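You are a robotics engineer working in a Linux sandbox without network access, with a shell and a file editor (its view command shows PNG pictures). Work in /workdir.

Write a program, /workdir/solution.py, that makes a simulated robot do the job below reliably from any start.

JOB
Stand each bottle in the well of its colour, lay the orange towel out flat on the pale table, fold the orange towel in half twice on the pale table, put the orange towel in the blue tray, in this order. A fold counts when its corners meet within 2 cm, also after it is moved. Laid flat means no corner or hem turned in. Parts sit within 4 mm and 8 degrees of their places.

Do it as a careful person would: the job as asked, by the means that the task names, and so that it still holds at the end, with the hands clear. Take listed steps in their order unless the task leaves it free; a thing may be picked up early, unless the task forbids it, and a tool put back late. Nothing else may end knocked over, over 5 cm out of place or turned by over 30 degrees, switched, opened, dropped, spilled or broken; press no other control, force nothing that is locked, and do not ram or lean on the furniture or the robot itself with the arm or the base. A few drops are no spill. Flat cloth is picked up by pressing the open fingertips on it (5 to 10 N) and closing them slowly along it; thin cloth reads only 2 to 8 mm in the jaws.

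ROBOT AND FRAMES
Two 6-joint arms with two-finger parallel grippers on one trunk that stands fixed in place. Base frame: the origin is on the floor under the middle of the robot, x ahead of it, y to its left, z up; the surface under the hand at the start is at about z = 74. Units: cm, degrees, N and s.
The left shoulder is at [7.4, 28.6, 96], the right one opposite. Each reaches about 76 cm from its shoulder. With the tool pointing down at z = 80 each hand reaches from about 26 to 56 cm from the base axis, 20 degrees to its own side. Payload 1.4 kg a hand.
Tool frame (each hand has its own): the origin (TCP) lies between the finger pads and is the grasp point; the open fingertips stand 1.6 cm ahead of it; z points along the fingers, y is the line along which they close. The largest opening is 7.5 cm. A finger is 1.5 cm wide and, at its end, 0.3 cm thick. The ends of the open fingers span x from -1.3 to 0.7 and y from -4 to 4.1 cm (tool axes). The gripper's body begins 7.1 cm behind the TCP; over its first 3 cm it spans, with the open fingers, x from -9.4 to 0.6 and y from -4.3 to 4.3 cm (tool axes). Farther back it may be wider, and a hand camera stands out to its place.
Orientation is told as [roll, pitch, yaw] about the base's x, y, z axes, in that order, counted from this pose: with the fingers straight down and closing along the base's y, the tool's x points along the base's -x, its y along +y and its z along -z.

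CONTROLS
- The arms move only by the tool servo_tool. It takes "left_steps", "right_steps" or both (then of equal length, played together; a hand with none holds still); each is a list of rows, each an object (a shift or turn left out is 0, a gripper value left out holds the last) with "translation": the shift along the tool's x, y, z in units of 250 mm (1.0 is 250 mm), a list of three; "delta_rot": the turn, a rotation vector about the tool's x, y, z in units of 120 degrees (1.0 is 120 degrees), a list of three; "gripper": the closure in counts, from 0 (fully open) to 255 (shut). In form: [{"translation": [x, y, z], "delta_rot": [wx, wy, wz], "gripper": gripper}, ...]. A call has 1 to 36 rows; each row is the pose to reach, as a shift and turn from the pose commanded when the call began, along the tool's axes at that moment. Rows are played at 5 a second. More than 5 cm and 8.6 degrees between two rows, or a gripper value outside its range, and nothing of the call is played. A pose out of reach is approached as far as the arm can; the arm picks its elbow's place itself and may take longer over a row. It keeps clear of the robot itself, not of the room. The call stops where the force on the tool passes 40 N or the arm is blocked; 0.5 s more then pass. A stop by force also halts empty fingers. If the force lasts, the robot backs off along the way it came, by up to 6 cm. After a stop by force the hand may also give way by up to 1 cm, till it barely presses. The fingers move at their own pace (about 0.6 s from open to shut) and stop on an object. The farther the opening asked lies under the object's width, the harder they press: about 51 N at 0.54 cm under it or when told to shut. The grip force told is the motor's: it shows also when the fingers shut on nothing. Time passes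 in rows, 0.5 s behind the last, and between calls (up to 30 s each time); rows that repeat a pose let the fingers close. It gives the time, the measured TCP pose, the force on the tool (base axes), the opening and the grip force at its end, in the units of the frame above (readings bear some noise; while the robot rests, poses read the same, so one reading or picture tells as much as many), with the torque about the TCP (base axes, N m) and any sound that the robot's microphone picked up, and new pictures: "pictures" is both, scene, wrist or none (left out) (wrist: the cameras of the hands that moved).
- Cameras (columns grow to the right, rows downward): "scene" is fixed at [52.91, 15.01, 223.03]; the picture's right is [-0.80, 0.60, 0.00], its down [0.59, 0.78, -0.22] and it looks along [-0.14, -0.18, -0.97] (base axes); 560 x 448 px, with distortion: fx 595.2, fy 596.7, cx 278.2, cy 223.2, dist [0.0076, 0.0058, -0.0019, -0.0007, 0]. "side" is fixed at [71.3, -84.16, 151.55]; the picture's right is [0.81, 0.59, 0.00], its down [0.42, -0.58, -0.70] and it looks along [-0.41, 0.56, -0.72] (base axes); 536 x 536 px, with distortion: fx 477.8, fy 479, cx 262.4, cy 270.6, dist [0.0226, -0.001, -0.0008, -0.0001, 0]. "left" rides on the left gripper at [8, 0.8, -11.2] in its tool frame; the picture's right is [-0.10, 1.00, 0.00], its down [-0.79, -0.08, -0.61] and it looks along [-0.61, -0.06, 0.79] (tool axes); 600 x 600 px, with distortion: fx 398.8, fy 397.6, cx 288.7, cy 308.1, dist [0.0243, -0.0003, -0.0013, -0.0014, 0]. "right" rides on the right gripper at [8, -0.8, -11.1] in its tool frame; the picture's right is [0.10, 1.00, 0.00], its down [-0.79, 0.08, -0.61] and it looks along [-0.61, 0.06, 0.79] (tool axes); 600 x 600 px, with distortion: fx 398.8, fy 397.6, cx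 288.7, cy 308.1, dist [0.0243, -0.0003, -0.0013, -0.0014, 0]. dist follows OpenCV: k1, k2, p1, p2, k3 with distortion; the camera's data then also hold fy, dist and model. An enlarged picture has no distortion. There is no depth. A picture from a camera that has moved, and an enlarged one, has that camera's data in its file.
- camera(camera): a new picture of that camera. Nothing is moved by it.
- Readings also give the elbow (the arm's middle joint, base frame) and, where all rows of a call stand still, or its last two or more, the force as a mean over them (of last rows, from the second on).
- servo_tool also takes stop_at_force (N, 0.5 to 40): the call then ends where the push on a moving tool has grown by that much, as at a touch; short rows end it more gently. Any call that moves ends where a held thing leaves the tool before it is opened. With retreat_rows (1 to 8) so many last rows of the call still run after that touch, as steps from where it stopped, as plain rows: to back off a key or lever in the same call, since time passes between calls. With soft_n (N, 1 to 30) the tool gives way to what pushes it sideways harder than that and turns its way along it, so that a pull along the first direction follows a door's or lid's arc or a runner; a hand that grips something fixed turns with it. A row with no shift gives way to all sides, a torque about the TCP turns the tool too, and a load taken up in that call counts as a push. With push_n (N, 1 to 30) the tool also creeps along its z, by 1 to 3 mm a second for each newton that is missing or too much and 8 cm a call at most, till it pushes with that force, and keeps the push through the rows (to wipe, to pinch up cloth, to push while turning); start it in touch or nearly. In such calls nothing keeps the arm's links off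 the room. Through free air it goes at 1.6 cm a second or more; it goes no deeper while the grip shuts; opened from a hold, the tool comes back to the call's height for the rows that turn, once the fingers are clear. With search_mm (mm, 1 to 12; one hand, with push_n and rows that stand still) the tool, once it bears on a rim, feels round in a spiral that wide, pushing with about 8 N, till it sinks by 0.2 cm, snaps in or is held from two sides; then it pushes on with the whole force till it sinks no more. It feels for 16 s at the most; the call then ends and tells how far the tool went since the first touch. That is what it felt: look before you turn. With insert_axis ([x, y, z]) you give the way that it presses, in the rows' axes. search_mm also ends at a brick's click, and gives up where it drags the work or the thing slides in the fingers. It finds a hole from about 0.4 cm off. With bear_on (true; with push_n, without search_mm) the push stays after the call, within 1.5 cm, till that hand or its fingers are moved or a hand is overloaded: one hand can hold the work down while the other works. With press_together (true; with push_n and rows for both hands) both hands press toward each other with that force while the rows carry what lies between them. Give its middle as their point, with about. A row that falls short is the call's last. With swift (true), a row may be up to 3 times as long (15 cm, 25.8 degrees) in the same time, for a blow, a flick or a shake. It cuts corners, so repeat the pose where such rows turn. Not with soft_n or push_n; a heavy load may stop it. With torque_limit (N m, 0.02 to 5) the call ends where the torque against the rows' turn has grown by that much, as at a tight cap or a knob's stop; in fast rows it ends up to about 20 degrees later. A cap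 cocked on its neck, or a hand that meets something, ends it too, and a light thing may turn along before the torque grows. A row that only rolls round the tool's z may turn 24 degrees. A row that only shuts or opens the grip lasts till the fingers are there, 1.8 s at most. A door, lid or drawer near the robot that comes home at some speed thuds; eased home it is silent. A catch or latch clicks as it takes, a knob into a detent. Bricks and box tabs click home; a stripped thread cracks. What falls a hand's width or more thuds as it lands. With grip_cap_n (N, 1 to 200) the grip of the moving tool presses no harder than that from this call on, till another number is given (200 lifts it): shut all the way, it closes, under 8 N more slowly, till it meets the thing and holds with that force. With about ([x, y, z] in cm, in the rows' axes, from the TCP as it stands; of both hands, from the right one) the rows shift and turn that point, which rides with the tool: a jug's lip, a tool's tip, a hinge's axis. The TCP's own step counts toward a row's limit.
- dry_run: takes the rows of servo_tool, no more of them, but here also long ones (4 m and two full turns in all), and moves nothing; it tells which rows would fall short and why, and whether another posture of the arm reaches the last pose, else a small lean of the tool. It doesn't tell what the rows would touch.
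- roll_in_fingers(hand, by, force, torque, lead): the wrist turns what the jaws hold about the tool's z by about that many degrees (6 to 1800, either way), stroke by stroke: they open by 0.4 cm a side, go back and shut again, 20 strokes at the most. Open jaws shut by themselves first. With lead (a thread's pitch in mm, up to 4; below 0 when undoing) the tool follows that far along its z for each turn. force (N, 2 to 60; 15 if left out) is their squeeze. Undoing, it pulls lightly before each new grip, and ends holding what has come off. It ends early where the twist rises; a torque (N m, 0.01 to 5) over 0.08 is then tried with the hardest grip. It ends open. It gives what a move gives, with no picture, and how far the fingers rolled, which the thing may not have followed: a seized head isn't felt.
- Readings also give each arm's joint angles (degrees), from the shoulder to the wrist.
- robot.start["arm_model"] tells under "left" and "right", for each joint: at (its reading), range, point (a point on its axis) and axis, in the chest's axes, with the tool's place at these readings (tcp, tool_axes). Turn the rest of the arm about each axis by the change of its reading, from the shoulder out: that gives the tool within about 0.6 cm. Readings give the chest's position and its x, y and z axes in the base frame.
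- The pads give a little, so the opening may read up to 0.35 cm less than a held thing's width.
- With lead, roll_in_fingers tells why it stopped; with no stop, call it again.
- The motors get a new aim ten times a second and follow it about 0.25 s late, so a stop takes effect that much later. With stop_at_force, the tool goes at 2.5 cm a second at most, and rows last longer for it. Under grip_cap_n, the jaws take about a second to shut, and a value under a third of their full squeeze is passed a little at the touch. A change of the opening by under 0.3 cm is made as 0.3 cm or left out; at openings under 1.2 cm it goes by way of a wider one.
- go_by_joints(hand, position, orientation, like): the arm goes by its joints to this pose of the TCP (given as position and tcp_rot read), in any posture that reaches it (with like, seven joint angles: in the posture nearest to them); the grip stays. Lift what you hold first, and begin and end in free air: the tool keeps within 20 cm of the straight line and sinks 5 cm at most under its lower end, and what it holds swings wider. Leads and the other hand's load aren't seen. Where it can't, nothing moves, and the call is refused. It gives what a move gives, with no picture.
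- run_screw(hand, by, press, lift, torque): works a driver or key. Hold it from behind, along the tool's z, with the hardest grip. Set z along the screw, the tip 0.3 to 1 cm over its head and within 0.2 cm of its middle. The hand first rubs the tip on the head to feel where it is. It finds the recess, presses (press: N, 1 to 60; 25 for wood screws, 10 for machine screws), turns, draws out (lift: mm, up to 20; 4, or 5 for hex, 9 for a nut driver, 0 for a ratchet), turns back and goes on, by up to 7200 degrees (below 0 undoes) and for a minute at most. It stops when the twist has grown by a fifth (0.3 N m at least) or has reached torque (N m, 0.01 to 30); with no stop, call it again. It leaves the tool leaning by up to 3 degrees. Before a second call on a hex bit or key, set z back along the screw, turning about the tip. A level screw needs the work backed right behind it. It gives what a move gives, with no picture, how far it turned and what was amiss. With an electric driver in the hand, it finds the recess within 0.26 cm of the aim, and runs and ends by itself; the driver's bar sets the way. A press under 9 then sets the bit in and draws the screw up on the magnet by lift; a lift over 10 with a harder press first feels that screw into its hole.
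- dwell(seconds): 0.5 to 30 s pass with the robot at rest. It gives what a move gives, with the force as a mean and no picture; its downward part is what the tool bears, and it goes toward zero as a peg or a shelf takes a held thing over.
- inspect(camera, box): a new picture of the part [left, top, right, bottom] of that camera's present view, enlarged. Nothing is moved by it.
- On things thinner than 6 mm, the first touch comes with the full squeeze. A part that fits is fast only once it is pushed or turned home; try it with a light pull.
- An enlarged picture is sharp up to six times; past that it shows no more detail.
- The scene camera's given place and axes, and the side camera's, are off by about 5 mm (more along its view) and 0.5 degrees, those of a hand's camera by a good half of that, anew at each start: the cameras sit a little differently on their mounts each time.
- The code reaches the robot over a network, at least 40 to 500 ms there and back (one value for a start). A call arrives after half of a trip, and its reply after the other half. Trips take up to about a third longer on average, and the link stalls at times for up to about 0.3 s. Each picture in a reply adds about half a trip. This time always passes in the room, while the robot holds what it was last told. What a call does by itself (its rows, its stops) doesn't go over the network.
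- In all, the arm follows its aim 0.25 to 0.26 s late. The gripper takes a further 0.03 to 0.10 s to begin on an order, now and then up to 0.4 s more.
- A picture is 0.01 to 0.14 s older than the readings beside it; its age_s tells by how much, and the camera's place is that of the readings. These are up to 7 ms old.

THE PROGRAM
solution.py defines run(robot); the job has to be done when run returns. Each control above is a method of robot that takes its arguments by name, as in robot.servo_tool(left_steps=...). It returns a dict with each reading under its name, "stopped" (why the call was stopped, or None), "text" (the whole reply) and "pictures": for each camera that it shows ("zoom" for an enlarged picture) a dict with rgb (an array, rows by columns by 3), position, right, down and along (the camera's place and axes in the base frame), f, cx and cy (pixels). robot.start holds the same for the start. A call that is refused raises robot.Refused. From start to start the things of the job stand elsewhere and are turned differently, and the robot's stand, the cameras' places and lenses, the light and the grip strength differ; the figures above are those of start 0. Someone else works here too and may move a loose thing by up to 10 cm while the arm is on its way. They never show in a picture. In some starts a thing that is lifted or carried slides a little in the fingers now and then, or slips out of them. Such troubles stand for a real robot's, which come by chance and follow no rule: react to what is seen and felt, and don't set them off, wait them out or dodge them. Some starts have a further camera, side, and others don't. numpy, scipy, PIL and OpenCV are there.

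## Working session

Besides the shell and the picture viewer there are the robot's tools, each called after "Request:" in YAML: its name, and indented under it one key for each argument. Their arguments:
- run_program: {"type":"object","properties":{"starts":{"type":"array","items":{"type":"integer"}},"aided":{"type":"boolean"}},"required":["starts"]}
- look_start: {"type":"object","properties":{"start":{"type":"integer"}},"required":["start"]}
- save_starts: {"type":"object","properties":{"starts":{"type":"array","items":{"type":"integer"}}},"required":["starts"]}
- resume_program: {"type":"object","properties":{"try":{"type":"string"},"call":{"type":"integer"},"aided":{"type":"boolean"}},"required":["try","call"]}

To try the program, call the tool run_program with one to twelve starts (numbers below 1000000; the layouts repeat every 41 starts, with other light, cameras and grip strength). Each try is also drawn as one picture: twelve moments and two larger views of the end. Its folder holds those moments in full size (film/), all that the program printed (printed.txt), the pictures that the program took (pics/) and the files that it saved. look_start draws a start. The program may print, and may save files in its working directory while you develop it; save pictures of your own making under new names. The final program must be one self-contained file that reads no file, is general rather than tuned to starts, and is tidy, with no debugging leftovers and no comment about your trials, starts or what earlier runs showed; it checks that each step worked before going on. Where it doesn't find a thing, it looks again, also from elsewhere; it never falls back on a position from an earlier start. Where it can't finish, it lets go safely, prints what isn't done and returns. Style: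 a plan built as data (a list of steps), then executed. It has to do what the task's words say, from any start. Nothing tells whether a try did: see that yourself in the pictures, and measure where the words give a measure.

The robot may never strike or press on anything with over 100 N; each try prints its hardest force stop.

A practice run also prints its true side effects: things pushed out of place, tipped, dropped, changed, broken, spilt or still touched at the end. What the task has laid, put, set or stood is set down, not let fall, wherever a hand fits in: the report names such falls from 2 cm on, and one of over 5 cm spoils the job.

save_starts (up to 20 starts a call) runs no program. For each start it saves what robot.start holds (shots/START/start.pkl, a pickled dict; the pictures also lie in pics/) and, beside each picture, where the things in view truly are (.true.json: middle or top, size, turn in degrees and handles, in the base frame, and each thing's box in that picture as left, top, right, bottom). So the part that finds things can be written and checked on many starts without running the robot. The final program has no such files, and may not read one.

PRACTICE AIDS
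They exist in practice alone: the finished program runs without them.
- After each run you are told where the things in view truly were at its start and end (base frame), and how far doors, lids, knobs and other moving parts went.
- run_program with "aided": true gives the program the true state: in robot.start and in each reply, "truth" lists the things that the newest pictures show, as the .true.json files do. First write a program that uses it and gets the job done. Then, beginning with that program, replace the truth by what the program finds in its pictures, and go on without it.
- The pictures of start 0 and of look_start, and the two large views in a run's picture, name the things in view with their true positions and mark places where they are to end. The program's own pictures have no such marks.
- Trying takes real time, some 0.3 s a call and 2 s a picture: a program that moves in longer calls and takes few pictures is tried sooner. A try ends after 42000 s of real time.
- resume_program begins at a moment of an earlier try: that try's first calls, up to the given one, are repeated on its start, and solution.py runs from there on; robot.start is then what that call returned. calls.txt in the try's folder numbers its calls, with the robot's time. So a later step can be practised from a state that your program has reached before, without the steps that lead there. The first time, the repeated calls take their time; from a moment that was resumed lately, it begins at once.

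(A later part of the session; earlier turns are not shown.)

Request:
run_program:
  starts: [1,8,2,16,3,9,11,10,4,13,5,7]
  aided: true

```text
start 1: the program ran to its end; ended at 385 s after 212 calls; force stops 0; side effects: none; picture: runs/067_start1/film.png
truly, at the start (base frame, cm): white bottle holder middle [42.2, 18.8, 76.3], turned 99.0 degrees; green treatment bottle middle [22.5, 14.3, 75.4], turned -95.0 degrees; blue treatment bottle middle [33.1, 31.7, 78.9], turned -95.0 degrees; yellow treatment bottle middle [32.4, 14.5, 78.9], turned 77.0 degrees; purple treatment bottle middle [23.4, 23.0, 75.4], turned -79.0 degrees; red treatment bottle middle [32.7, 26.5, 78.9], turned -95.0 degrees; orange towel middle [45.4, -12.2, 76.6], its own corners [[54.3, -11.2, 74.3], [49.4, -0.2, 74.3], [42.5, 0.2, 75.2], [36.4, -21.6, 74.3]], 23% lying open; pale table top [55.0, -29.2, 74.0], turned 90.0 degrees; towel tray top [41.8, -51.8, 74.4], turned -81.0 degrees; small project board middle [37.7, 20.8, 74.4], turned -95.0 degrees
truly, at the end (base frame, cm): white bottle holder middle [42.2, 18.8, 76.3], turned 99.0 degrees; green treatment bottle middle [22.5, 14.3, 75.4], turned -95.0 degrees; blue treatment bottle middle [33.1, 31.7, 78.9], turned -95.0 degrees; yellow treatment bottle middle [32.4, 14.5, 78.9], turned 77.0 degrees; purple treatment bottle middle [23.4, 23.0, 75.4], turned -79.0 degrees; red treatment bottle middle [32.7, 26.5, 78.9], turned -95.0 degrees; orange towel middle [40.5, -55.4, 75.5], its own corners [[51.2, -53.2, 76.9], [52.2, -51.5, 74.7], [52.7, -50.9, 75.3], [52.8, -51.0, 76.4]], 27% lying open; pale table top [55.0, -29.2, 74.0], turned 90.0 degrees; towel tray top [40.4, -55.0, 74.4],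 turned -89.0 degrees; blue tray middle [40.4, -55.0, 75.7], turned -89.0 degrees; small project board middle [37.7, 20.8, 74.4], turned -95.0 degrees
The job is done.

start 8: the program ran to its end; ended at 285 s after 148 calls; force stops 0; side effects: towel tray was pushed out of place; drip towel is still touched; picture: runs/067_start8/film.png
truly, at the start (base frame, cm): white bottle holder middle [43.4, 14.4, 76.3], turned -99.0 degrees; green treatment bottle middle [36.2, 22.9, 78.9], turned 105.0 degrees; blue treatment bottle middle [37.6, 31.4, 78.9], turned -88.0 degrees; yellow treatment bottle middle [29.0, 16.8, 78.9], turned -7.0 degrees; purple treatment bottle middle [23.5, 23.7, 75.4], turned 92.0 degrees; red treatment bottle middle [35.4, 15.6, 78.9], turned -86.0 degrees; orange towel middle [44.4, -10.0, 76.3], its own corners [[53.4, -10.1, 74.3], [48.8, 0.3, 74.3], [39.0, 0.8, 79.1], [34.8, -20.7, 74.4]], 28% lying open; pale table top [55.0, -29.2, 74.0], turned 90.0 degrees; towel tray top [39.1, -41.8, 74.4], turned -73.0 degrees; small project board middle [37.0, 21.6, 74.4], turned -96.0 degrees; blue tray middle [39.1, -41.8, 75.7], turned -73.0 degrees
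truly, at the end (base frame, cm): white bottle holder middle [43.4, 14.4, 76.3], turned -99.0 degrees; green treatment bottle middle [36.2, 22.9, 78.9], turned 105.0 degrees; blue treatment bottle middle [37.6, 31.4, 78.9], turned -88.0 degrees; yellow treatment bottle middle [29.0, 16.8, 78.9], turned -7.0 degrees; purple treatment bottle middle [23.5, 23.7, 75.4], turned 92.0 degrees; red treatment bottle middle [35.4, 15.6, 78.9], turned -86.0 degrees; orange towel middle [60.0, -17.2, 75.6], its own corners [[50.8, -33.5, 74.3], [48.4, -12.6, 76.3], [58.3, -3.0, 75.9], [66.3, -29.5, 74.3]], 37% lying open; pale table top [55.0, -29.2, 74.0], turned 90.0 degrees; towel tray top [42.3, -52.7, 74.4], turned -72.0 degrees; blue tray middle [42.3, -52.7, 75.7], turned -72.0 degrees; small project board middle [37.0, 21.6, 74.4], turned -96.0 degrees
capped

start 2: the program ran to its end; ended at 348 s after 219 calls; force stops 0; side effects: none; picture: runs/067_start2/film.png
truly, at the start (base frame, cm): white bottle holder middle [46.1, 17.3, 76.3], turned -96.0 degrees; green treatment bottle middle [37.7, 18.7, 78.9], turned -87.0 degrees; blue treatment bottle middle [24.8, 32.8, 75.4], turned -86.0 degrees; yellow treatment bottle middle [38.3, 9.1, 78.9], turned 84.0 degrees; purple treatment bottle middle [25.3, 23.3, 75.4], turned -92.0 degrees; red treatment bottle middle [44.6, 33.3, 78.9], turned -111.0 degrees; orange towel middle [39.8, -19.7, 76.1], its own corners [[49.2, -21.7, 74.3], [44.4, -11.1, 74.3], [38.6, -7.0, 76.5], [25.6, -27.2, 74.5]], 30% lying open; pale table top [55.0, -29.2, 74.0], turned 90.0 degrees; towel tray top [39.4, -49.1, 74.4], turned -108.0 degrees; small project board middle [39.7, 21.2, 74.4], turned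 -86.0 degrees; blue tray middle [39.4, -49.1, 75.7], turned -108.0 degrees
truly, at the end (base frame, cm): white bottle holder middle [46.1, 17.3, 76.3], turned -96.0 degrees; green treatment bottle middle [37.7, 18.7, 78.9], turned -87.0 degrees; blue treatment bottle middle [24.8, 32.8, 75.4], turned -86.0 degrees; yellow treatment bottle middle [38.3, 9.1, 78.9], turned 84.0 degrees; purple treatment bottle middle [25.3, 23.3, 75.4], turned -92.0 degrees; red treatment bottle middle [44.6, 33.3, 78.9], turned -111.0 degrees; orange towel middle [40.9, -54.2, 75.5], its own corners [[52.2, -55.7, 76.9], [53.3, -54.4, 75.4], [52.9, -53.3, 75.4], [53.7, -53.8, 76.4]], 27% lying open; pale table top [55.0, -29.2, 74.0], turned 90.0 degrees; towel tray top [41.4, -52.4, 74.4], turned -114.0 degrees; blue tray middle [41.4, -52.4, 75.7], turned -114.0 degrees; small project board middle [39.7, 21.2, 74.4], turned -86.0 degrees
lay the towel out flat: the towel's corners are out of reach
The job is done.

start 16: the program ran to its end; ended at 326 s after 148 calls; force stops 0; side effects: drip towel is still touched; picture: runs/067_start16/film.png
truly, at the start (base frame, cm): white bottle holder middle [44.4, 27.6, 76.3], turned -96.0 degrees; green treatment bottle middle [24.9, 21.9, 75.4], turned 84.0 degrees; blue treatment bottle middle [36.9, 38.2, 78.9], turned 95.0 degrees; yellow treatment bottle middle [36.0, 11.4, 75.4], turned -6.0 degrees; purple treatment bottle middle [25.0, 33.1, 75.4], turned -97.0 degrees; red treatment bottle middle [35.9, 27.7, 78.9], turned -109.0 degrees; orange towel middle [43.4, -6.2, 76.3], its own corners [[52.8, -7.5, 74.3], [47.9, 3.2, 74.3], [41.2, 6.9, 74.3], [31.7, -15.5, 74.4]], 29% lying open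; pale table top [55.0, -24.2, 74.0], turned 90.0 degrees; towel tray top [44.2, -51.7, 74.4], turned -94.0 degrees; small project board middle [39.5, 28.2, 74.4], turned -96.0 degrees
truly, at the end (base frame, cm): white bottle holder middle [44.4, 27.6, 76.3], turned -96.0 degrees; green treatment bottle middle [24.9, 21.9, 75.4], turned 84.0 degrees; blue treatment bottle middle [36.9, 38.2, 78.9], turned 95.0 degrees; yellow treatment bottle middle [36.0, 11.4, 75.4], turned -6.0 degrees; purple treatment bottle middle [25.0, 33.1, 75.4], turned -97.0 degrees; red treatment bottle middle [35.9, 27.7, 78.9], turned -109.0 degrees; orange towel middle [35.9, -7.8, 76.4], its own corners [[30.4, -8.9, 74.3], [31.6, -14.7, 74.3], [51.6, -11.8, 75.8], [40.1, -15.0, 74.3]], 23% lying open; pale table top [55.0, -24.2, 74.0], turned 90.0 degrees; towel tray top [44.2, -51.7, 74.4], turned -94.0 degrees; small project board middle [39.5, 28.2, 74.4], turned -96.0 degrees; blue tray middle [44.2, -51.7, 75.7], turned -94.0 degrees
capped

start 3: the program ran to its end; ended at 328 s after 178 calls; force stops 0; side effects: none; picture: runs/067_start3/film.png
truly, at the start (base frame, cm): white bottle holder middle [40.6, 24.0, 76.3], turned -78.0 degrees; green treatment bottle middle [36.4, 7.2, 78.9], turned 128.0 degrees; blue treatment bottle middle [28.3, 33.6, 75.4], turned -8.0 degrees; yellow treatment bottle middle [28.9, 14.8, 78.9], turned 100.0 degrees; purple treatment bottle middle [42.7, 7.7, 78.9], turned 132.0 degrees; red treatment bottle middle [30.5, 21.4, 78.9], turned -98.0 degrees; orange towel middle [38.9, -24.3, 76.2], its own corners [[48.3, -25.7, 74.3], [42.6, -15.4, 74.3], [36.8, -11.0, 74.3], [25.9, -32.5, 74.5]], 29%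 lying open; pale table top [55.0, -34.3, 74.0], turned 90.0 degrees; towel tray top [47.6, -54.4, 74.4], turned -116.0 degrees; small project board middle [35.2, 15.5, 74.4], turned -98.0 degrees; blue tray middle [47.6, -54.4, 75.7], turned -116.0 degrees
truly, at the end (base frame, cm): white bottle holder middle [40.6, 24.0, 76.3], turned -78.0 degrees; green treatment bottle middle [36.4, 7.2, 78.9], turned 128.0 degrees; blue treatment bottle middle [28.3, 33.6, 75.4], turned -8.0 degrees; yellow treatment bottle middle [28.9, 14.8, 78.9], turned 100.0 degrees; purple treatment bottle middle [42.7, 7.7, 78.9], turned 132.0 degrees; red treatment bottle middle [30.5, 21.4, 78.9], turned -98.0 degrees; orange towel middle [48.9, -53.9, 75.6], its own corners [[60.5, -54.4, 76.7], [61.0, -53.0, 74.7], [61.9, -52.9, 75.3], [61.9, -51.8, 76.3]], 27% lying open; pale table top [55.0, -34.3, 74.0], turned 90.0 degrees; towel tray top [47.6, -54.4, 74.4], turned -116.0 degrees; small project board middle [35.2, 15.5, 74.4], turned -98.0 degrees
The job is done.

start 9: the program ran to its end; ended at 480 s after 252 calls; force stops 0; side effects: none; picture: runs/067_start9/film.png
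truly, at the start (base frame, cm): white bottle holder middle [39.9, 16.7, 76.3], turned -88.0 degrees; green treatment bottle middle [29.6, 11.1, 78.9], turned -88.0 degrees; blue treatment bottle middle [25.7, 20.1, 78.9], turned -21.0 degrees; yellow treatment bottle middle [30.8, 3.9, 78.9], turned 156.0 degrees; purple treatment bottle middle [31.0, 19.9, 78.9], turned 99.0 degrees; red treatment bottle middle [20.6, 8.6, 75.4], turned 91.0 degrees; orange towel middle [32.2, -23.2, 76.2], its own corners [[41.1, -23.7, 74.3], [34.7, -13.2, 74.3], [26.4, -10.9, 77.2], [22.1, -33.0, 74.3]], 29% lying open; pale table top [50.0, -34.3, 74.0], turned 90.0 degrees; towel tray top [37.1, -58.0, 74.4], turned -65.0 degrees; small project board middle [34.9, 16.5, 74.4], turned -88.0 degrees; blue tray middle [37.1, -58.0, 75.7], turned -65.0 degrees
truly, at the end (base frame, cm): white bottle holder middle [39.9, 16.7, 76.3], turned -88.0 degrees; green treatment bottle middle [29.6, 11.1, 78.9], turned -88.0 degrees; blue treatment bottle middle [25.7, 20.1, 78.9], turned -21.0 degrees; yellow treatment bottle middle [30.7, 3.8, 78.9], turned 157.0 degrees; purple treatment bottle middle [31.0, 19.9, 78.9], turned 99.0 degrees; red treatment bottle middle [20.6, 8.6, 75.4], turned 91.0 degrees; orange towel middle [37.3, -59.3, 75.6], its own corners [[46.6, -49.9, 75.7], [46.9, -51.0, 75.4], [46.2, -50.6, 74.7], [46.4, -53.3, 77.5]], 26% lying open; pale table top [50.0, -34.3, 74.0], turned 90.0 degrees; towel tray top [37.1, -58.0, 74.4], turned -65.0 degrees; blue tray middle [37.1, -58.0, 75.7], turned -65.0 degrees; small project board middle [34.9, 16.5, 74.4], turned -88.0 degrees
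put the towel in the tray: the right hand holds no cloth
The job is done.

start 11: the program ran to its end; ended at 296 s after 162 calls; force stops 0; side effects: drip towel is still touched; picture: runs/067_start11/film.png
truly, at the start (base frame, cm): white bottle holder middle [42.6, 19.4, 76.3], turned -87.0 degrees; green treatment bottle middle [28.9, 15.6, 78.9], turned -141.0 degrees; blue treatment bottle middle [31.6, 30.8, 78.9], turned 25.0 degrees; yellow treatment bottle middle [32.7, 8.4, 78.9], turned -87.0 degrees; purple treatment bottle middle [36.7, 17.8, 78.9], turned 15.0 degrees; red treatment bottle middle [30.2, 23.9, 78.9], turned 21.0 degrees; orange towel middle [38.7, -17.5, 76.5], its own corners [[47.2, -16.7, 74.3], [39.1, -7.1, 74.3], [38.0, -8.1, 76.3], [30.3, -28.1, 74.3]], 23% lying open; pale table top [55.0, -29.2, 74.0], turned 90.0 degrees; towel tray top [48.2, -51.1, 74.4], turned -78.0 degrees; small project board middle [37.6, 19.1, 74.4], turned -87.0 degrees
truly, at the end (base frame, cm): white bottle holder middle [42.6, 19.4, 76.3], turned -87.0 degrees; green treatment bottle middle [28.9, 15.6, 78.9], turned -141.0 degrees; blue treatment bottle middle [31.6, 30.8, 78.9], turned 25.0 degrees; yellow treatment bottle middle [32.7, 8.4, 78.9], turned -87.0 degrees; purple treatment bottle middle [36.7, 17.8, 78.9], turned 15.0 degrees; red treatment bottle middle [30.2, 23.9, 78.9], turned 21.0 degrees; orange towel middle [49.5, -14.8, 75.9], its own corners [[54.5, -25.0, 76.2], [56.0, -24.8, 74.4], [56.3, -25.1, 75.0], [55.8, -25.1, 76.1]], 23% lying open; pale table top [55.0, -29.2, 74.0], turned 90.0 degrees; towel tray top [48.2, -51.1, 74.4], turned -78.0 degrees; small project board middle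 [37.6, 19.1, 74.4], turned -87.0 degrees; blue tray middle [48.2, -51.1, 75.7], turned -78.0 degrees
capped

start 10: the program ran to its end; ended at 379 s after 206 calls; force stops 0; side effects: none; picture: runs/067_start10/film.png
truly, at the start (base frame, cm): white bottle holder middle [45.3, 24.2, 76.3], turned -90.0 degrees; green treatment bottle middle [37.9, 16.4, 78.9], turned -61.0 degrees; blue treatment bottle middle [33.8, 26.9, 78.9], turned -10.0 degrees; yellow treatment bottle middle [26.3, 10.6, 75.5], turned 97.0 degrees; purple treatment bottle middle [26.3, 31.7, 75.4], turned -89.0 degrees; red treatment bottle middle [39.5, 25.5, 78.9], turned -164.0 degrees; orange towel middle [37.0, -18.4, 76.3], its own corners [[46.6, -17.7, 74.3], [39.5, -7.4, 74.3], [29.9, -6.1, 77.4], [27.7, -29.0, 74.5]], 30% lying open; pale table top [55.0, -29.2, 74.0], turned 90.0 degrees; towel tray top [43.9, -53.8, 74.4], turned -79.0 degrees; small project board middle [40.3, 24.2, 74.4], turned -90.0 degrees; blue tray middle [43.9, -53.8, 75.7], turned -79.0 degrees
truly, at the end (base frame, cm): white bottle holder middle [45.3, 24.2, 76.3], turned -90.0 degrees; green treatment bottle middle [37.9, 16.4, 78.9], turned -61.0 degrees; blue treatment bottle middle [33.8, 26.9, 78.9], turned -10.0 degrees; yellow treatment bottle middle [26.3, 10.6, 75.5], turned 97.0 degrees; purple treatment bottle middle [26.3, 31.7, 75.4], turned -89.0 degrees; red treatment bottle middle [39.5, 25.5, 78.9], turned -164.0 degrees; orange towel middle [45.7, -53.2, 75.6], its own corners [[56.4, -49.5, 76.7], [55.9, -46.4, 74.7], [56.8, -46.4, 75.4], [57.5, -47.5, 76.8]], 27% lying open; pale table top [55.0, -29.2, 74.0], turned 90.0 degrees; towel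 tray top [43.9, -53.8, 74.4], turned -79.0 degrees; blue tray middle [43.9, -53.8, 75.7], turned -79.0 degrees; small project board middle [40.3, 24.2, 74.4], turned -90.0 degrees
The job is done.

start 4: the program ran to its end; ended at 521 s after 298 calls; force stops 0; side effects: towel tray was pushed out of place; picture: runs/067_start4/film.png
truly, at the start (base frame, cm): white bottle holder middle [44.4, 22.1, 76.3], turned -88.0 degrees; green treatment bottle middle [30.7, 33.8, 78.9], turned -176.0 degrees; blue treatment bottle middle [37.3, 33.7, 78.9], turned 178.0 degrees; yellow treatment bottle middle [25.8, 12.1, 75.4], turned -90.0 degrees; purple treatment bottle middle [25.0, 21.0, 75.4], turned -89.0 degrees; red treatment bottle middle [38.7, 18.8, 78.9], turned 2.0 degrees; orange towel middle [48.8, -18.5, 76.2], its own corners [[57.8, -18.0, 74.3], [49.9, -8.6, 74.3], [44.1, -5.4, 75.5], [37.6, -28.9, 74.5]], 30% lying open; pale table top [55.0, -29.2, 74.0], turned 90.0 degrees; towel tray top [39.5, -53.4, 74.4], turned -112.0 degrees; small project board middle [39.4, 22.0, 74.4], turned -88.0 degrees
truly, at the end (base frame, cm): white bottle holder middle [44.4, 22.1, 76.3], turned -88.0 degrees; green treatment bottle middle [30.7, 33.8, 78.9], turned -176.0 degrees; blue treatment bottle middle [37.3, 33.7, 78.9], turned 178.0 degrees; yellow treatment bottle middle [25.8, 12.1, 75.4], turned -90.0 degrees; purple treatment bottle middle [25.0, 21.0, 75.4], turned -89.0 degrees; red treatment bottle middle [38.7, 18.8, 78.9], turned 2.0 degrees; orange towel middle [34.8, -65.2, 75.7], its own corners [[47.8, -64.4, 75.5], [47.1, -65.2, 75.1], [47.2, -65.7, 74.7], [47.2, -66.6, 76.9]], 27% lying open; pale table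 top [55.0, -29.2, 74.0], turned 90.0 degrees; towel tray top [36.0, -63.1, 74.4], turned -115.0 degrees; blue tray middle [36.0, -63.1, 75.7], turned -115.0 degrees; small project board middle [39.4, 22.0, 74.4], turned -88.0 degrees
The job is done.

start 13: the program ran to its end; ended at 315 s after 176 calls; force stops 1, the hardest at 40 N; side effects: drip towel is still touched; picture: runs/067_start13/film.png
truly, at the start (base frame, cm): white bottle holder middle [43.4, 20.4, 76.3], turned -91.0 degrees; green treatment bottle middle [34.6, 20.2, 78.9], turned -92.0 degrees; blue treatment bottle middle [24.7, 17.2, 75.4], turned 82.0 degrees; yellow treatment bottle middle [37.7, 25.5, 78.9], turned -84.0 degrees; purple treatment bottle middle [23.6, 27.2, 75.4], turned 89.0 degrees; red treatment bottle middle [29.8, 32.6, 78.9], turned 13.0 degrees; orange towel middle [43.4, -13.8, 76.3], its own corners [[53.1, -15.5, 74.3], [47.8, -4.5, 74.3], [40.6, -0.3, 75.6], [30.6, -23.1, 74.5]], 30% lying open; pale table top [55.0, -29.2, 74.0], turned 90.0 degrees; towel tray top [39.0, -45.3, 74.4], turned -96.0 degrees; small project board middle [38.4, 20.5, 74.4], turned -91.0 degrees; blue tray middle [39.0, -45.3, 75.7], turned -96.0 degrees
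truly, at the end (base frame, cm): white bottle holder middle [43.4, 20.4, 76.3], turned -91.0 degrees; green treatment bottle middle [34.6, 20.2, 78.9], turned -92.0 degrees; blue treatment bottle middle [24.7, 17.2, 75.4], turned 82.0 degrees; yellow treatment bottle middle [37.7, 25.5, 78.9], turned -84.0 degrees; purple treatment bottle middle [23.6, 27.2, 75.4], turned 89.0 degrees; red treatment bottle middle [29.8, 32.6, 78.9], turned 13.0 degrees; orange towel middle [47.5, -14.1, 75.6], its own corners [[43.2, -6.8, 74.3], [54.4, -24.1, 74.3], [55.5, -25.7, 74.3], [58.5, -25.6, 74.4]], 28% lying open; pale table top [55.0, -29.2, 74.0], turned 90.0 degrees; towel tray top [39.1, -45.5, 74.4], turned -96.0 degrees; small project board middle [38.4, 20.5, 74.4], turned -91.0 degrees; blue tray middle [39.1, -45.5, 75.7], turned -96.0 degrees
capped

start 5: the program ran to its end; ended at 451 s after 229 calls; force stops 0; side effects: none; picture: runs/067_start5/film.png
truly, at the start (base frame, cm): white bottle holder middle [46.7, 17.2, 76.3], turned 84.0 degrees; green treatment bottle middle [37.3, 15.7, 78.9], turned -4.0 degrees; blue treatment bottle middle [29.0, 34.2, 78.9], turned 99.0 degrees; yellow treatment bottle middle [23.8, 18.9, 75.4], turned 87.0 degrees; purple treatment bottle middle [32.3, 5.8, 75.4], turned 1.0 degrees; red treatment bottle middle [22.9, 27.0, 75.4], turned -88.0 degrees; orange towel middle [43.9, -14.3, 76.3], its own corners [[53.4, -16.0, 74.3], [47.9, -5.4, 74.3], [41.7, -1.5, 74.3], [32.6, -25.2, 74.4]], 29% lying open; pale table top [55.0, -29.2, 74.0], turned 90.0 degrees; towel tray top [40.7, -42.1, 74.4], turned -84.0 degrees; small project board middle [38.2, 22.9, 74.4], turned -89.0 degrees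; blue tray middle [40.7, -42.1, 75.7], turned -84.0 degrees
truly, at the end (base frame, cm): white bottle holder middle [46.7, 17.2, 76.3], turned 84.0 degrees; green treatment bottle middle [37.3, 15.7, 78.9], turned -4.0 degrees; blue treatment bottle middle [29.0, 34.2, 78.9], turned 99.0 degrees; yellow treatment bottle middle [23.8, 18.9, 75.4], turned 87.0 degrees; purple treatment bottle middle [32.3, 5.8, 75.4], turned 1.0 degrees; red treatment bottle middle [22.9, 27.0, 75.4], turned -88.0 degrees; orange towel middle [42.0, -43.3, 75.5], its own corners [[53.3, -41.6, 76.9], [53.8, -39.2, 74.8], [54.0, -39.2, 75.4], [54.3, -39.3, 76.7]], 27% lying open; pale table top [55.0, -29.2, 74.0], turned 90.0 degrees; towel tray top [40.8, -42.6, 74.4], turned -85.0 degrees; small project board middle [38.2, 22.9, 74.4], turned -89.0 degrees; blue tray middle [40.8, -42.6, 75.7], turned -85.0 degrees
The job is done.

start 7: the program ran to its end; ended at 383 s after 201 calls; force stops 0; side effects: none; picture: runs/067_start7/film.png
truly, at the start (base frame, cm): white bottle holder middle [42.7, 35.1, 76.3], turned -106.0 degrees; green treatment bottle middle [45.7, 15.0, 78.9], turned -13.0 degrees; blue treatment bottle middle [23.2, 35.1, 75.4], turned -89.0 degrees; yellow treatment bottle middle [23.2, 19.1, 75.4], turned 93.0 degrees; purple treatment bottle middle [34.3, 10.3, 78.9], turned -41.0 degrees; red treatment bottle middle [32.0, 28.0, 78.9], turned -87.0 degrees; orange towel middle [42.6, -12.8, 76.1], its own corners [[52.1, -14.5, 74.3], [46.8, -3.7, 74.3], [40.5, 0.1, 76.6], [30.2, -21.7, 74.5]], 30% lying open; pale table top [55.0, -29.2, 74.0], turned 90.0 degrees; towel tray top [38.4, -48.6, 74.4], turned -89.0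 degrees; small project board middle [37.8, 23.1, 74.4], turned -87.0 degrees; blue tray middle [38.4, -48.6, 75.7], turned -89.0 degrees
truly, at the end (base frame, cm): white bottle holder middle [42.7, 35.1, 76.3], turned -106.0 degrees; green treatment bottle middle [45.7, 15.0, 78.9], turned -13.0 degrees; blue treatment bottle middle [23.2, 35.1, 75.4], turned -89.0 degrees; yellow treatment bottle middle [23.2, 19.1, 75.4], turned 93.0 degrees; purple treatment bottle middle [34.3, 10.3, 78.9], turned -41.0 degrees; red treatment bottle middle [32.0, 28.0, 78.9], turned -87.0 degrees; orange towel middle [39.0, -49.1, 75.6], its own corners [[49.1, -47.7, 76.9], [51.1, -45.0, 74.7], [51.2, -45.2, 75.8], [50.7, -45.2, 76.4]], 28% lying open; pale table top [55.0, -29.2, 74.0], turned 90.0 degrees; towel tray top [38.4, -48.6, 74.4], turned -89.0 degrees; blue tray middle [38.4, -48.6, 75.7], turned -89.0 degrees; small project board middle [37.8, 23.1, 74.4], turned -87.0 degrees
The job is done.
```

```bash
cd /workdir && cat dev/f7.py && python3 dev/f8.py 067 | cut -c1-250
```

```text
import sys,re,os,numpy as np
np.set_printoptions(precision=1,suppress=True,linewidth=220,floatmode='fixed',sign=' ')
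for r in sys.argv[1:]:
    L=open(f'/workdir/runs/{r}/log.txt').read().split('\n');on=False;order=None;print(r)
    for i,l in enumerate(L):
        if 'STEP fold the towel in half again' in l:
            on=True
            p=[k for k in L[:i] if 'TRUE' in k][-1]
            c=np.array(re.search(r'TRUE \[(.*?)\]',p)[1].split(),float).reshape(4,3)
            near=np.argsort(c[:,0])[:2];far=np.argsort(c[:,0])[2:]
            near=near[np.argsort(-c[near,2])];far=far[np.argsort(c[far,2])]
            order=list(near)+list(far);print('   before',*c[order]-[0,0,74])
        if on and 'TRUE' in l:
            c=np.array(re.search(r'TRUE \[(.*?)\]',l)[1].split(),float).reshape(4,3)[order]
            print(l[:10],c[0]-[0,0,74],'rel',*(c[1:]-c[0]))
        if on and re.search('STEP put|spine|scoop|lay ',l): print('  ',l[:60])
067_start1 r50(2.3D) span25.7 SHAKE1036 DRAW_1334 FLAT@197s
067_start10 r50(1.9D) ! r51(1.9D) span26.1 SHAKE1113 DRAW_1342 FLAT@224s !
067_start11 r50(1.2D) span25.1 SHAKE1022 DRAW_1351 FLAT@184s
067_start13 r50(1.5D) r49(1.4D) span26.0 SHAKE1019 DRAW_1339 FLAT@205s
067_start16 r28(11.7D) l49(1.9D) span25.4 SHAKE352 r36(12.3D)
067_start2 r50(2.2D) span25.7 SHAKE1021 ! DRAW_1346 FLAT@192s !
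067_start3 r52(2.0D) span25.7 SHAKE1011 DRAW_1346 FLAT@193s !
067_start4 r45(1.4D) span24.1 SHAKE760 l51(1.1D) l50(1.1D) l49(1.0D) span25.3 SHAKE904 DRAW_1339 FLAT@337s
067_start5 r48(3.0D) span26.4 SHAKE1024 DRAW_1338 FLAT@228s
067_start7 r51(2.9D) span25.7 SHAKE1016 DRAW_1343 FLAT@196s !
067_start8 r47(2.8D) r46(2.7D) span37.1 r45(2.2D) span23.1 SHAKE493
067_start9 r40(4.6D) l50(1.4D) span24.1 SHAKE885 DRAW_1344 FLAT@267s !
```

```bash
cd /workdir && cat > dev/f9.py <<'E'
#!/usr/bin/env python3
# f9.py RUNNO [v]: layers 2,3,4 relative to 1 (a = out over hems, b = out over open side), from fold 2 on; frame from the next TOWEL line / given facing
import sys,re,os,glob,numpy as np
np.set_printoptions(precision=1,suppress=True,linewidth=220,floatmode='fixed',sign=' ')
V=len(sys.argv)>2
for d in sorted(glob.glob(f'/workdir/runs/{sys.argv[1]}*')):
    L=open(d+'/log.txt').read().split('\n');on=False;order=None;print(os.path.basename(d),*[l.split('VARIANT')[1] for l in L if 'VARIANT' in l]);tag=''
    for i,l in enumerate(L):
        if 'STEP fold the towel in half again' in l:
            on=True
            p=[k for k in L[:i] if 'TRUE' in k][-1]
            c=np.array(re.search(r'TRUE \[(.*?)\]',p)[1].split(),float).reshape(4,3)
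            near=np.argsort(c[:,0])[:2];far=np.argsort(c[:,0])[2:]
            near=near[np.argsort(-c[near,2])];far=far[np.argsort(c[far,2])]
            order=list(far)+list(near);c=c[order]
            print('    half  a12 %.1f b12 %.1f | a34 %.1f b34(unfolded) %.1f'%(c[0,1]-c[1,1],c[1,0]-c[0,0],c[3,1]-c[2,1],c[3,0]-c[2,0]))
        if 'STEP lay' in l: on=False
        if on and re.search('STEP|TROUBLE|pat ',l): tag+=' '+re.sub(r'^\[.*?\] ','',l)[:22]
        if on and 'TRUE' in l:
            c=np.array(re.search(r'TRUE \[(.*?)\]',l)[1].split(),float).reshape(4,3)[order]
            m=re.search(r'TOWEL area \S+ at \[(.*?)\] (\S+) sides \[(.*?)\] ragged (\S+)',L[i-1])
            if m:
                mid=c.mean(0)[:2]-np.array(m[1].split(),float);ang=np.radians(float(m[2])+90*np.arange(4));D=np.c_[np.cos(ang),np.sin(ang)]
                a=D[(D@mid).argmax()];b=np.array([-a[1],a[0]]);r=c-c[0];q=np.c_[r[:,:2]@a,r[:,:2]@b,r[:,2]];dd=lambda i,j:np.hypot(*(q[i]-q[j])[:2])
                print('   ',l[:10],*q[1:],' 12 %.1f 34 %.1f 23 %.1f 14 %.1f |%.1f %.1f'%(dd(0,1),dd(2,3),dd(1,2),dd(0,3),dd(0,2),dd(1,3)),'sides',np.array(m[3].split(),float),tag);tag=''
            elif V: print('         ',l[:10],c[0]-[0,0,74],'raw',*(c[1:]-c[0]),tag);tag=''
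E
python3 dev/f9.py 067
```

```text
067_start1  {'peel': 15, 'bite': 2.0, 'high': 9, 'tilt': 10}
    half  a12 0.7 b12 0.5 | a34 0.7 b34(unfolded) -0.8
    [155 296s] [ 0.7  0.6  0.6] [ 0.4  0.9  1.8] [-0.8 -1.4  2.2]  12 0.9 34 2.6 23 0.4 14 1.6 |1.0 2.5 sides [ 21.9  15.2  22.4  14.1]  STEP fold the towel in
    [179 332s] [ 0.3  0.8  0.6] [ 0.5  0.9  1.8] [-0.7 -1.9  2.1]  12 0.9 34 3.0 23 0.2 14 2.0 |1.0 2.8 sides [ 13.6  20.6  15.4  22.5]  STEP put the towel in 
    [191 350s] [ 0.4  0.7  0.6] [ 0.5  0.8  1.8] [-0.7 -1.9  2.1]  12 0.8 34 3.0 23 0.1 14 2.0 |0.9 2.8 sides [ 13.9  20.5  15.4  22.3]  pat 2.2 None [10.23  7
    [202 368s] [ 0.3  0.7  0.6] [ 0.4  0.7  1.7] [-0.5 -2.0  2.2]  12 0.7 34 2.8 23 0.1 14 2.0 |0.8 2.7 sides [ 13.8  20.6  15.6  21.9]  pat 5.12 14.6 [10.16  
    [212 384s] [ 0.3  0.7  0.6] [ 0.4  0.7  1.7] [-0.5 -1.9  2.2]  12 0.8 34 2.7 23 0.1 14 2.0 |0.8 2.7 sides [ 13.8  20.8  15.6  22.1]  pat 2.44 13.6 [10.3   
067_start10  {'peel': 20, 'bite': 3.0, 'high': 9, 'tilt': 10}
    half  a12 0.9 b12 0.3 | a34 0.7 b34(unfolded) -0.3
    [171 322s] [ 0.8  0.3  0.5] [ 0.4  0.2  2.5] [-0.1 -1.5  1.9]  12 0.9 34 1.8 23 0.4 14 1.5 |0.4 2.0 sides [ 21.7  15.0  22.4  14.1]  STEP fold the towel in
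    [192 355s] [ 0.9  0.2  0.5] [ 1.5 -1.3  2.1] [ 0.5 -3.3  2.0]  12 0.9 34 2.3 23 1.6 14 3.3 |2.0 3.5 sides [ 13.7  19.8  15.7  22.3]  STEP put the towel in 
    [203 371s] [ 0.9  0.1  0.7] [ 1.7 -1.0  2.1] [ 0.7 -3.1  2.0]  12 0.9 34 2.3 23 1.3 14 3.1 |1.9 3.1 sides [ 13.6  20.2  15.2  22.1]  pat 2.2 None [12.26  6
067_start11  {'peel': 20, 'bite': 2.5, 'high': 7.3, 'tilt': 10}
    half  a12 0.4 b12 0.2 | a34 0.5 b34(unfolded) -0.5
    [156 283s] [ 0.4  0.2  0.6] [ 0.4 -0.2  1.7] [ 0.3 -1.5  1.8]  12 0.4 34 1.3 23 0.4 14 1.5 |0.4 1.7 sides [ 22.8  13.5  22.7  12.4]  STEP fold the towel in
067_start13  {'peel': 23, 'bite': 3.0, 'high': 9, 'tilt': 10}
    half  a12 0.3 b12 0.3 | a34 0.9 b34(unfolded) -0.6
    [170 302s] [ 1.7  0.9  0.0] [ 1.8  3.9  0.1] [-18.1  -9.9   0.0]  12 1.9 34 24.2 23 3.0 14 20.6 |4.3 22.5 sides [ 22.7  15.3  22.4  13.6]  STEP fold the towel in
067_start16  {'peel': 15, 'bite': 2.0, 'high': 9, 'tilt': 10}
067_start2  {'peel': 15, 'bite': 2.5, 'high': 7.3, 'tilt': 10}
    half  a12 1.1 b12 -1.1 | a34 1.0 b34(unfolded) -1.1
    [169 281s] [ 1.0 -1.0  0.1] [ 0.8  1.0  1.5] [-0.3 -1.3  1.7]  12 1.4 34 2.5 23 2.0 14 1.3 |1.3 1.3 sides [ 22.6  15.6  22.6  14.1]  STEP fold the towel in
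    [190 307s] [ 1.0 -0.6  0.1] [ 1.1  0.6  1.4] [ 0.1 -2.3  1.8]  12 1.2 34 3.0 23 1.2 14 2.3 |1.2 1.9 sides [ 13.9  20.8  15.4  22.3]  STEP put the towel in 
    [204 324s] [ 1.0 -0.7  0.1] [ 1.1  0.5  1.3] [ 0.1 -2.3  1.7]  12 1.2 34 3.0 23 1.2 14 2.3 |1.2 1.8 sides [ 13.8  21.0  15.2  22.3]  pat 2.2 None [8.31 9.7
    [216 340s] [ 1.0 -0.6  0.0] [ 0.9  0.1  1.0] [ 0.9 -2.3  1.5]  12 1.2 34 2.4 23 0.7 14 2.5 |0.9 1.7 sides [ 14.0  21.2  15.1  22.2]  pat 6.58 14.6 [8.58 9.
067_start3  {'peel': 20, 'bite': 2.0, 'high': 9, 'tilt': 10}
    half  a12 1.2 b12 0.3 | a34 0.8 b34(unfolded) -0.1
    [156 293s] [ 1.0  0.4  0.6] [ 0.5  1.3  1.6] [-0.3 -0.8  2.2]  12 1.0 34 2.3 23 1.1 14 0.9 |1.4 1.7 sides [ 22.0  15.6  22.4  12.7]  STEP fold the towel in
    [177 327s] [ 0.8  0.5  0.6] [ 0.3  1.5  1.6] [ 0.1 -1.5  2.0]  12 0.9 34 3.0 23 1.1 14 1.5 |1.5 2.1 sides [ 13.7  21.8  14.9  22.1]  STEP put the towel in 
067_start4  {'peel': 23, 'bite': 2.0, 'high': 9, 'tilt': 10}
    half  a12 -1.0 b12 0.5 | a34 0.3 b34(unfolded) -0.8
    [237 431s] [-0.8  0.5  0.5] [-0.5  2.0  1.1] [-0.3 -0.5  2.4]  12 0.9 34 2.5 23 1.5 14 0.6 |2.1 1.1 sides [ 22.4  15.8  22.0  13.9]  STEP fold the towel in
    [259 463s] [-0.4  0.6  0.5] [ 0.1  1.7  1.2] [ 0.2 -0.6  2.2]  12 0.8 34 2.3 23 1.2 14 0.6 |1.7 1.4 sides [ 14.0  21.1  15.7  21.6]  STEP put the towel in 
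    [273 482s] [-0.5  0.6  0.5] [ 0.1  1.8  1.2] [ 0.2 -0.6  2.2]  12 0.8 34 2.3 23 1.3 14 0.6 |1.8 1.4 sides [ 13.9  21.3  15.5  21.8]  pat 2.2 None [6.68 9.5
    [286 502s] [-0.5  0.6  0.5] [ 0.1  1.8  1.2] [ 0.2 -0.6  2.2]  12 0.8 34 2.3 23 1.3 14 0.6 |1.8 1.4 sides [ 13.5  21.4  15.7  22.2]  pat 6.68 14.6 [6.82 9.
    [298 520s] [-0.4  0.4  0.4] [-0.2  1.4  0.8] [ 0.5 -0.8  2.2]  12 0.5 34 2.3 23 1.1 14 0.9 |1.4 1.4 sides [ 13.4  21.9  15.4  21.9]  pat 8.0 13.6 [6.39 9.9
067_start5  {'peel': 23, 'bite': 2.5, 'high': 7.3, 'tilt': 10}
    half  a12 0.2 b12 0.0 | a34 0.4 b34(unfolded) -0.3
    [167 342s] [ 0.1  0.1  0.6] [ 0.2 -0.2  2.3] [-0.7 -1.7  1.9]  12 0.1 34 1.7 23 0.3 14 1.8 |0.3 2.0 sides [ 21.8  14.8  21.9  14.1]  STEP fold the towel in
    [189 379s] [ 0.3  0.2  0.6] [ 0.9  0.3  2.0] [-0.1 -2.3  2.1]  12 0.4 34 2.8 23 0.6 14 2.3 |0.9 2.6 sides [ 13.8  20.4  15.6  22.8]  STEP put the towel in 
    [200 397s] [ 0.2  0.1  0.6] [ 0.7  0.1  1.9] [ 0.2 -2.3  2.1]  12 0.2 34 2.5 23 0.5 14 2.3 |0.7 2.5 sides [ 13.8  20.8  15.1  22.6]  pat 2.2 None [12.24  6
    [210 415s] [ 0.1  0.1  0.6] [ 0.5  0.1  1.9] [ 0.2 -2.3  2.1]  12 0.1 34 2.5 23 0.4 14 2.3 |0.5 2.5 sides [ 13.8  20.6  15.2  22.3]  pat 1.43 14.6 [12.17  
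    [220 432s] [ 0.2  0.2  0.6] [ 0.5  0.0  1.9] [ 0.3 -2.3  2.1]  12 0.2 34 2.4 23 0.4 14 2.3 |0.5 2.5 sides [ 13.9  20.8  14.4  22.1]  pat 1.68 13.6 [11.85  
    [229 450s] [ 0.2  0.1  0.6] [ 0.5  0.0  1.9] [ 0.2 -2.4  2.1]  12 0.2 34 2.5 23 0.3 14 2.5 |0.5 2.5 sides [ 13.9  21.8  13.8  22.4]  STEP put the tray back
067_start7  {'peel': 23, 'bite': 2.5, 'high': 7.3, 'tilt': 10}
    half  a12 0.5 b12 0.3 | a34 0.4 b34(unfolded) -0.6
    [153 296s] [ 0.4  0.3  0.9] [ 0.0  0.5  1.6] [-0.3 -1.6  2.2]  12 0.5 34 2.1 23 0.4 14 1.6 |0.5 2.0 sides [ 21.8  15.1  22.1  13.9]  STEP fold the towel in
    [175 341s] [ 0.4  0.2  0.9] [-0.3 -0.2  1.8] [-1.3 -3.3  2.1]  12 0.4 34 3.2 23 0.8 14 3.5 |0.4 3.9 sides [ 15.0  20.3  16.1  21.9]  STEP put the towel in 
    [187 358s] [ 0.2 -0.1  1.0] [-0.4 -0.3  1.7] [-1.2 -3.2  2.2]  12 0.2 34 3.1 23 0.6 14 3.4 |0.4 3.5 sides [ 15.1  20.5  15.4  21.8]  pat 2.2 None [11.07  8
    [198 375s] [ 0.2 -0.2  1.1] [-0.3 -0.3  1.7] [-1.0 -3.2  2.2]  12 0.2 34 3.0 23 0.5 14 3.4 |0.4 3.3 sides [ 15.2  20.5  15.3  21.4]  pat 3.95 14.6 [11.05  
067_start8  {'peel': 15, 'bite': 3.0, 'high': 9, 'tilt': 10}
067_start9  {'peel': 20, 'bite': 3.0, 'high': 9, 'tilt': 10}
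    half  a12 -0.3 b12 -1.0 | a34 0.9 b34(unfolded) 0.2
    [186 372s] [ 0.4 -0.5  1.1] [-0.5  1.0  1.0] [-1.5 -2.0  3.0]  12 0.6 34 3.2 23 1.7 14 2.5 |1.1 2.4 sides [ 22.0  15.5  21.9  13.4]  STEP fold the towel in
    [201 395s] [ 0.3 -0.5  1.0] [-0.3  0.7  1.1] [-1.3 -2.3  2.9]  12 0.6 34 3.2 23 1.3 14 2.6 |0.8 2.4 sides [ 20.8  15.4  22.4  13.9]  STEP put the towel in  TROUBLE the right hand
    [221 429s] [ 0.6 -0.2  0.9] [ 0.1  0.7  1.2] [-1.1 -2.7  2.7]  12 0.6 34 3.6 23 1.1 14 2.9 |0.7 3.0 sides [ 12.1  21.0  14.8  21.8]  STEP put the towel in 
    [232 445s] [ 0.5 -0.3  0.7] [ 0.2  0.6  1.0] [-0.7 -2.7  2.8]  12 0.6 34 3.4 23 0.9 14 2.8 |0.6 2.7 sides [ 12.9  20.4  15.4  21.8]  pat 2.2 None [9.46 7.2
    [242 462s] [ 0.7 -0.5  0.7] [ 0.3  0.5  1.0] [-0.3 -2.8  2.8]  12 0.9 34 3.4 23 1.1 14 2.8 |0.6 2.5 sides [ 12.9  20.2  15.6  21.7]  pat 3.51 14.6 [9.51 6.
    [252 478s] [ 0.6 -0.5  0.7] [ 0.5  0.6  1.0] [-0.2 -2.7  2.8]  12 0.8 34 3.4 23 1.1 14 2.7 |0.8 2.4 sides [ 12.8  20.4  15.4  21.9]  pat 2.77 13.6 [9.59 4.
```

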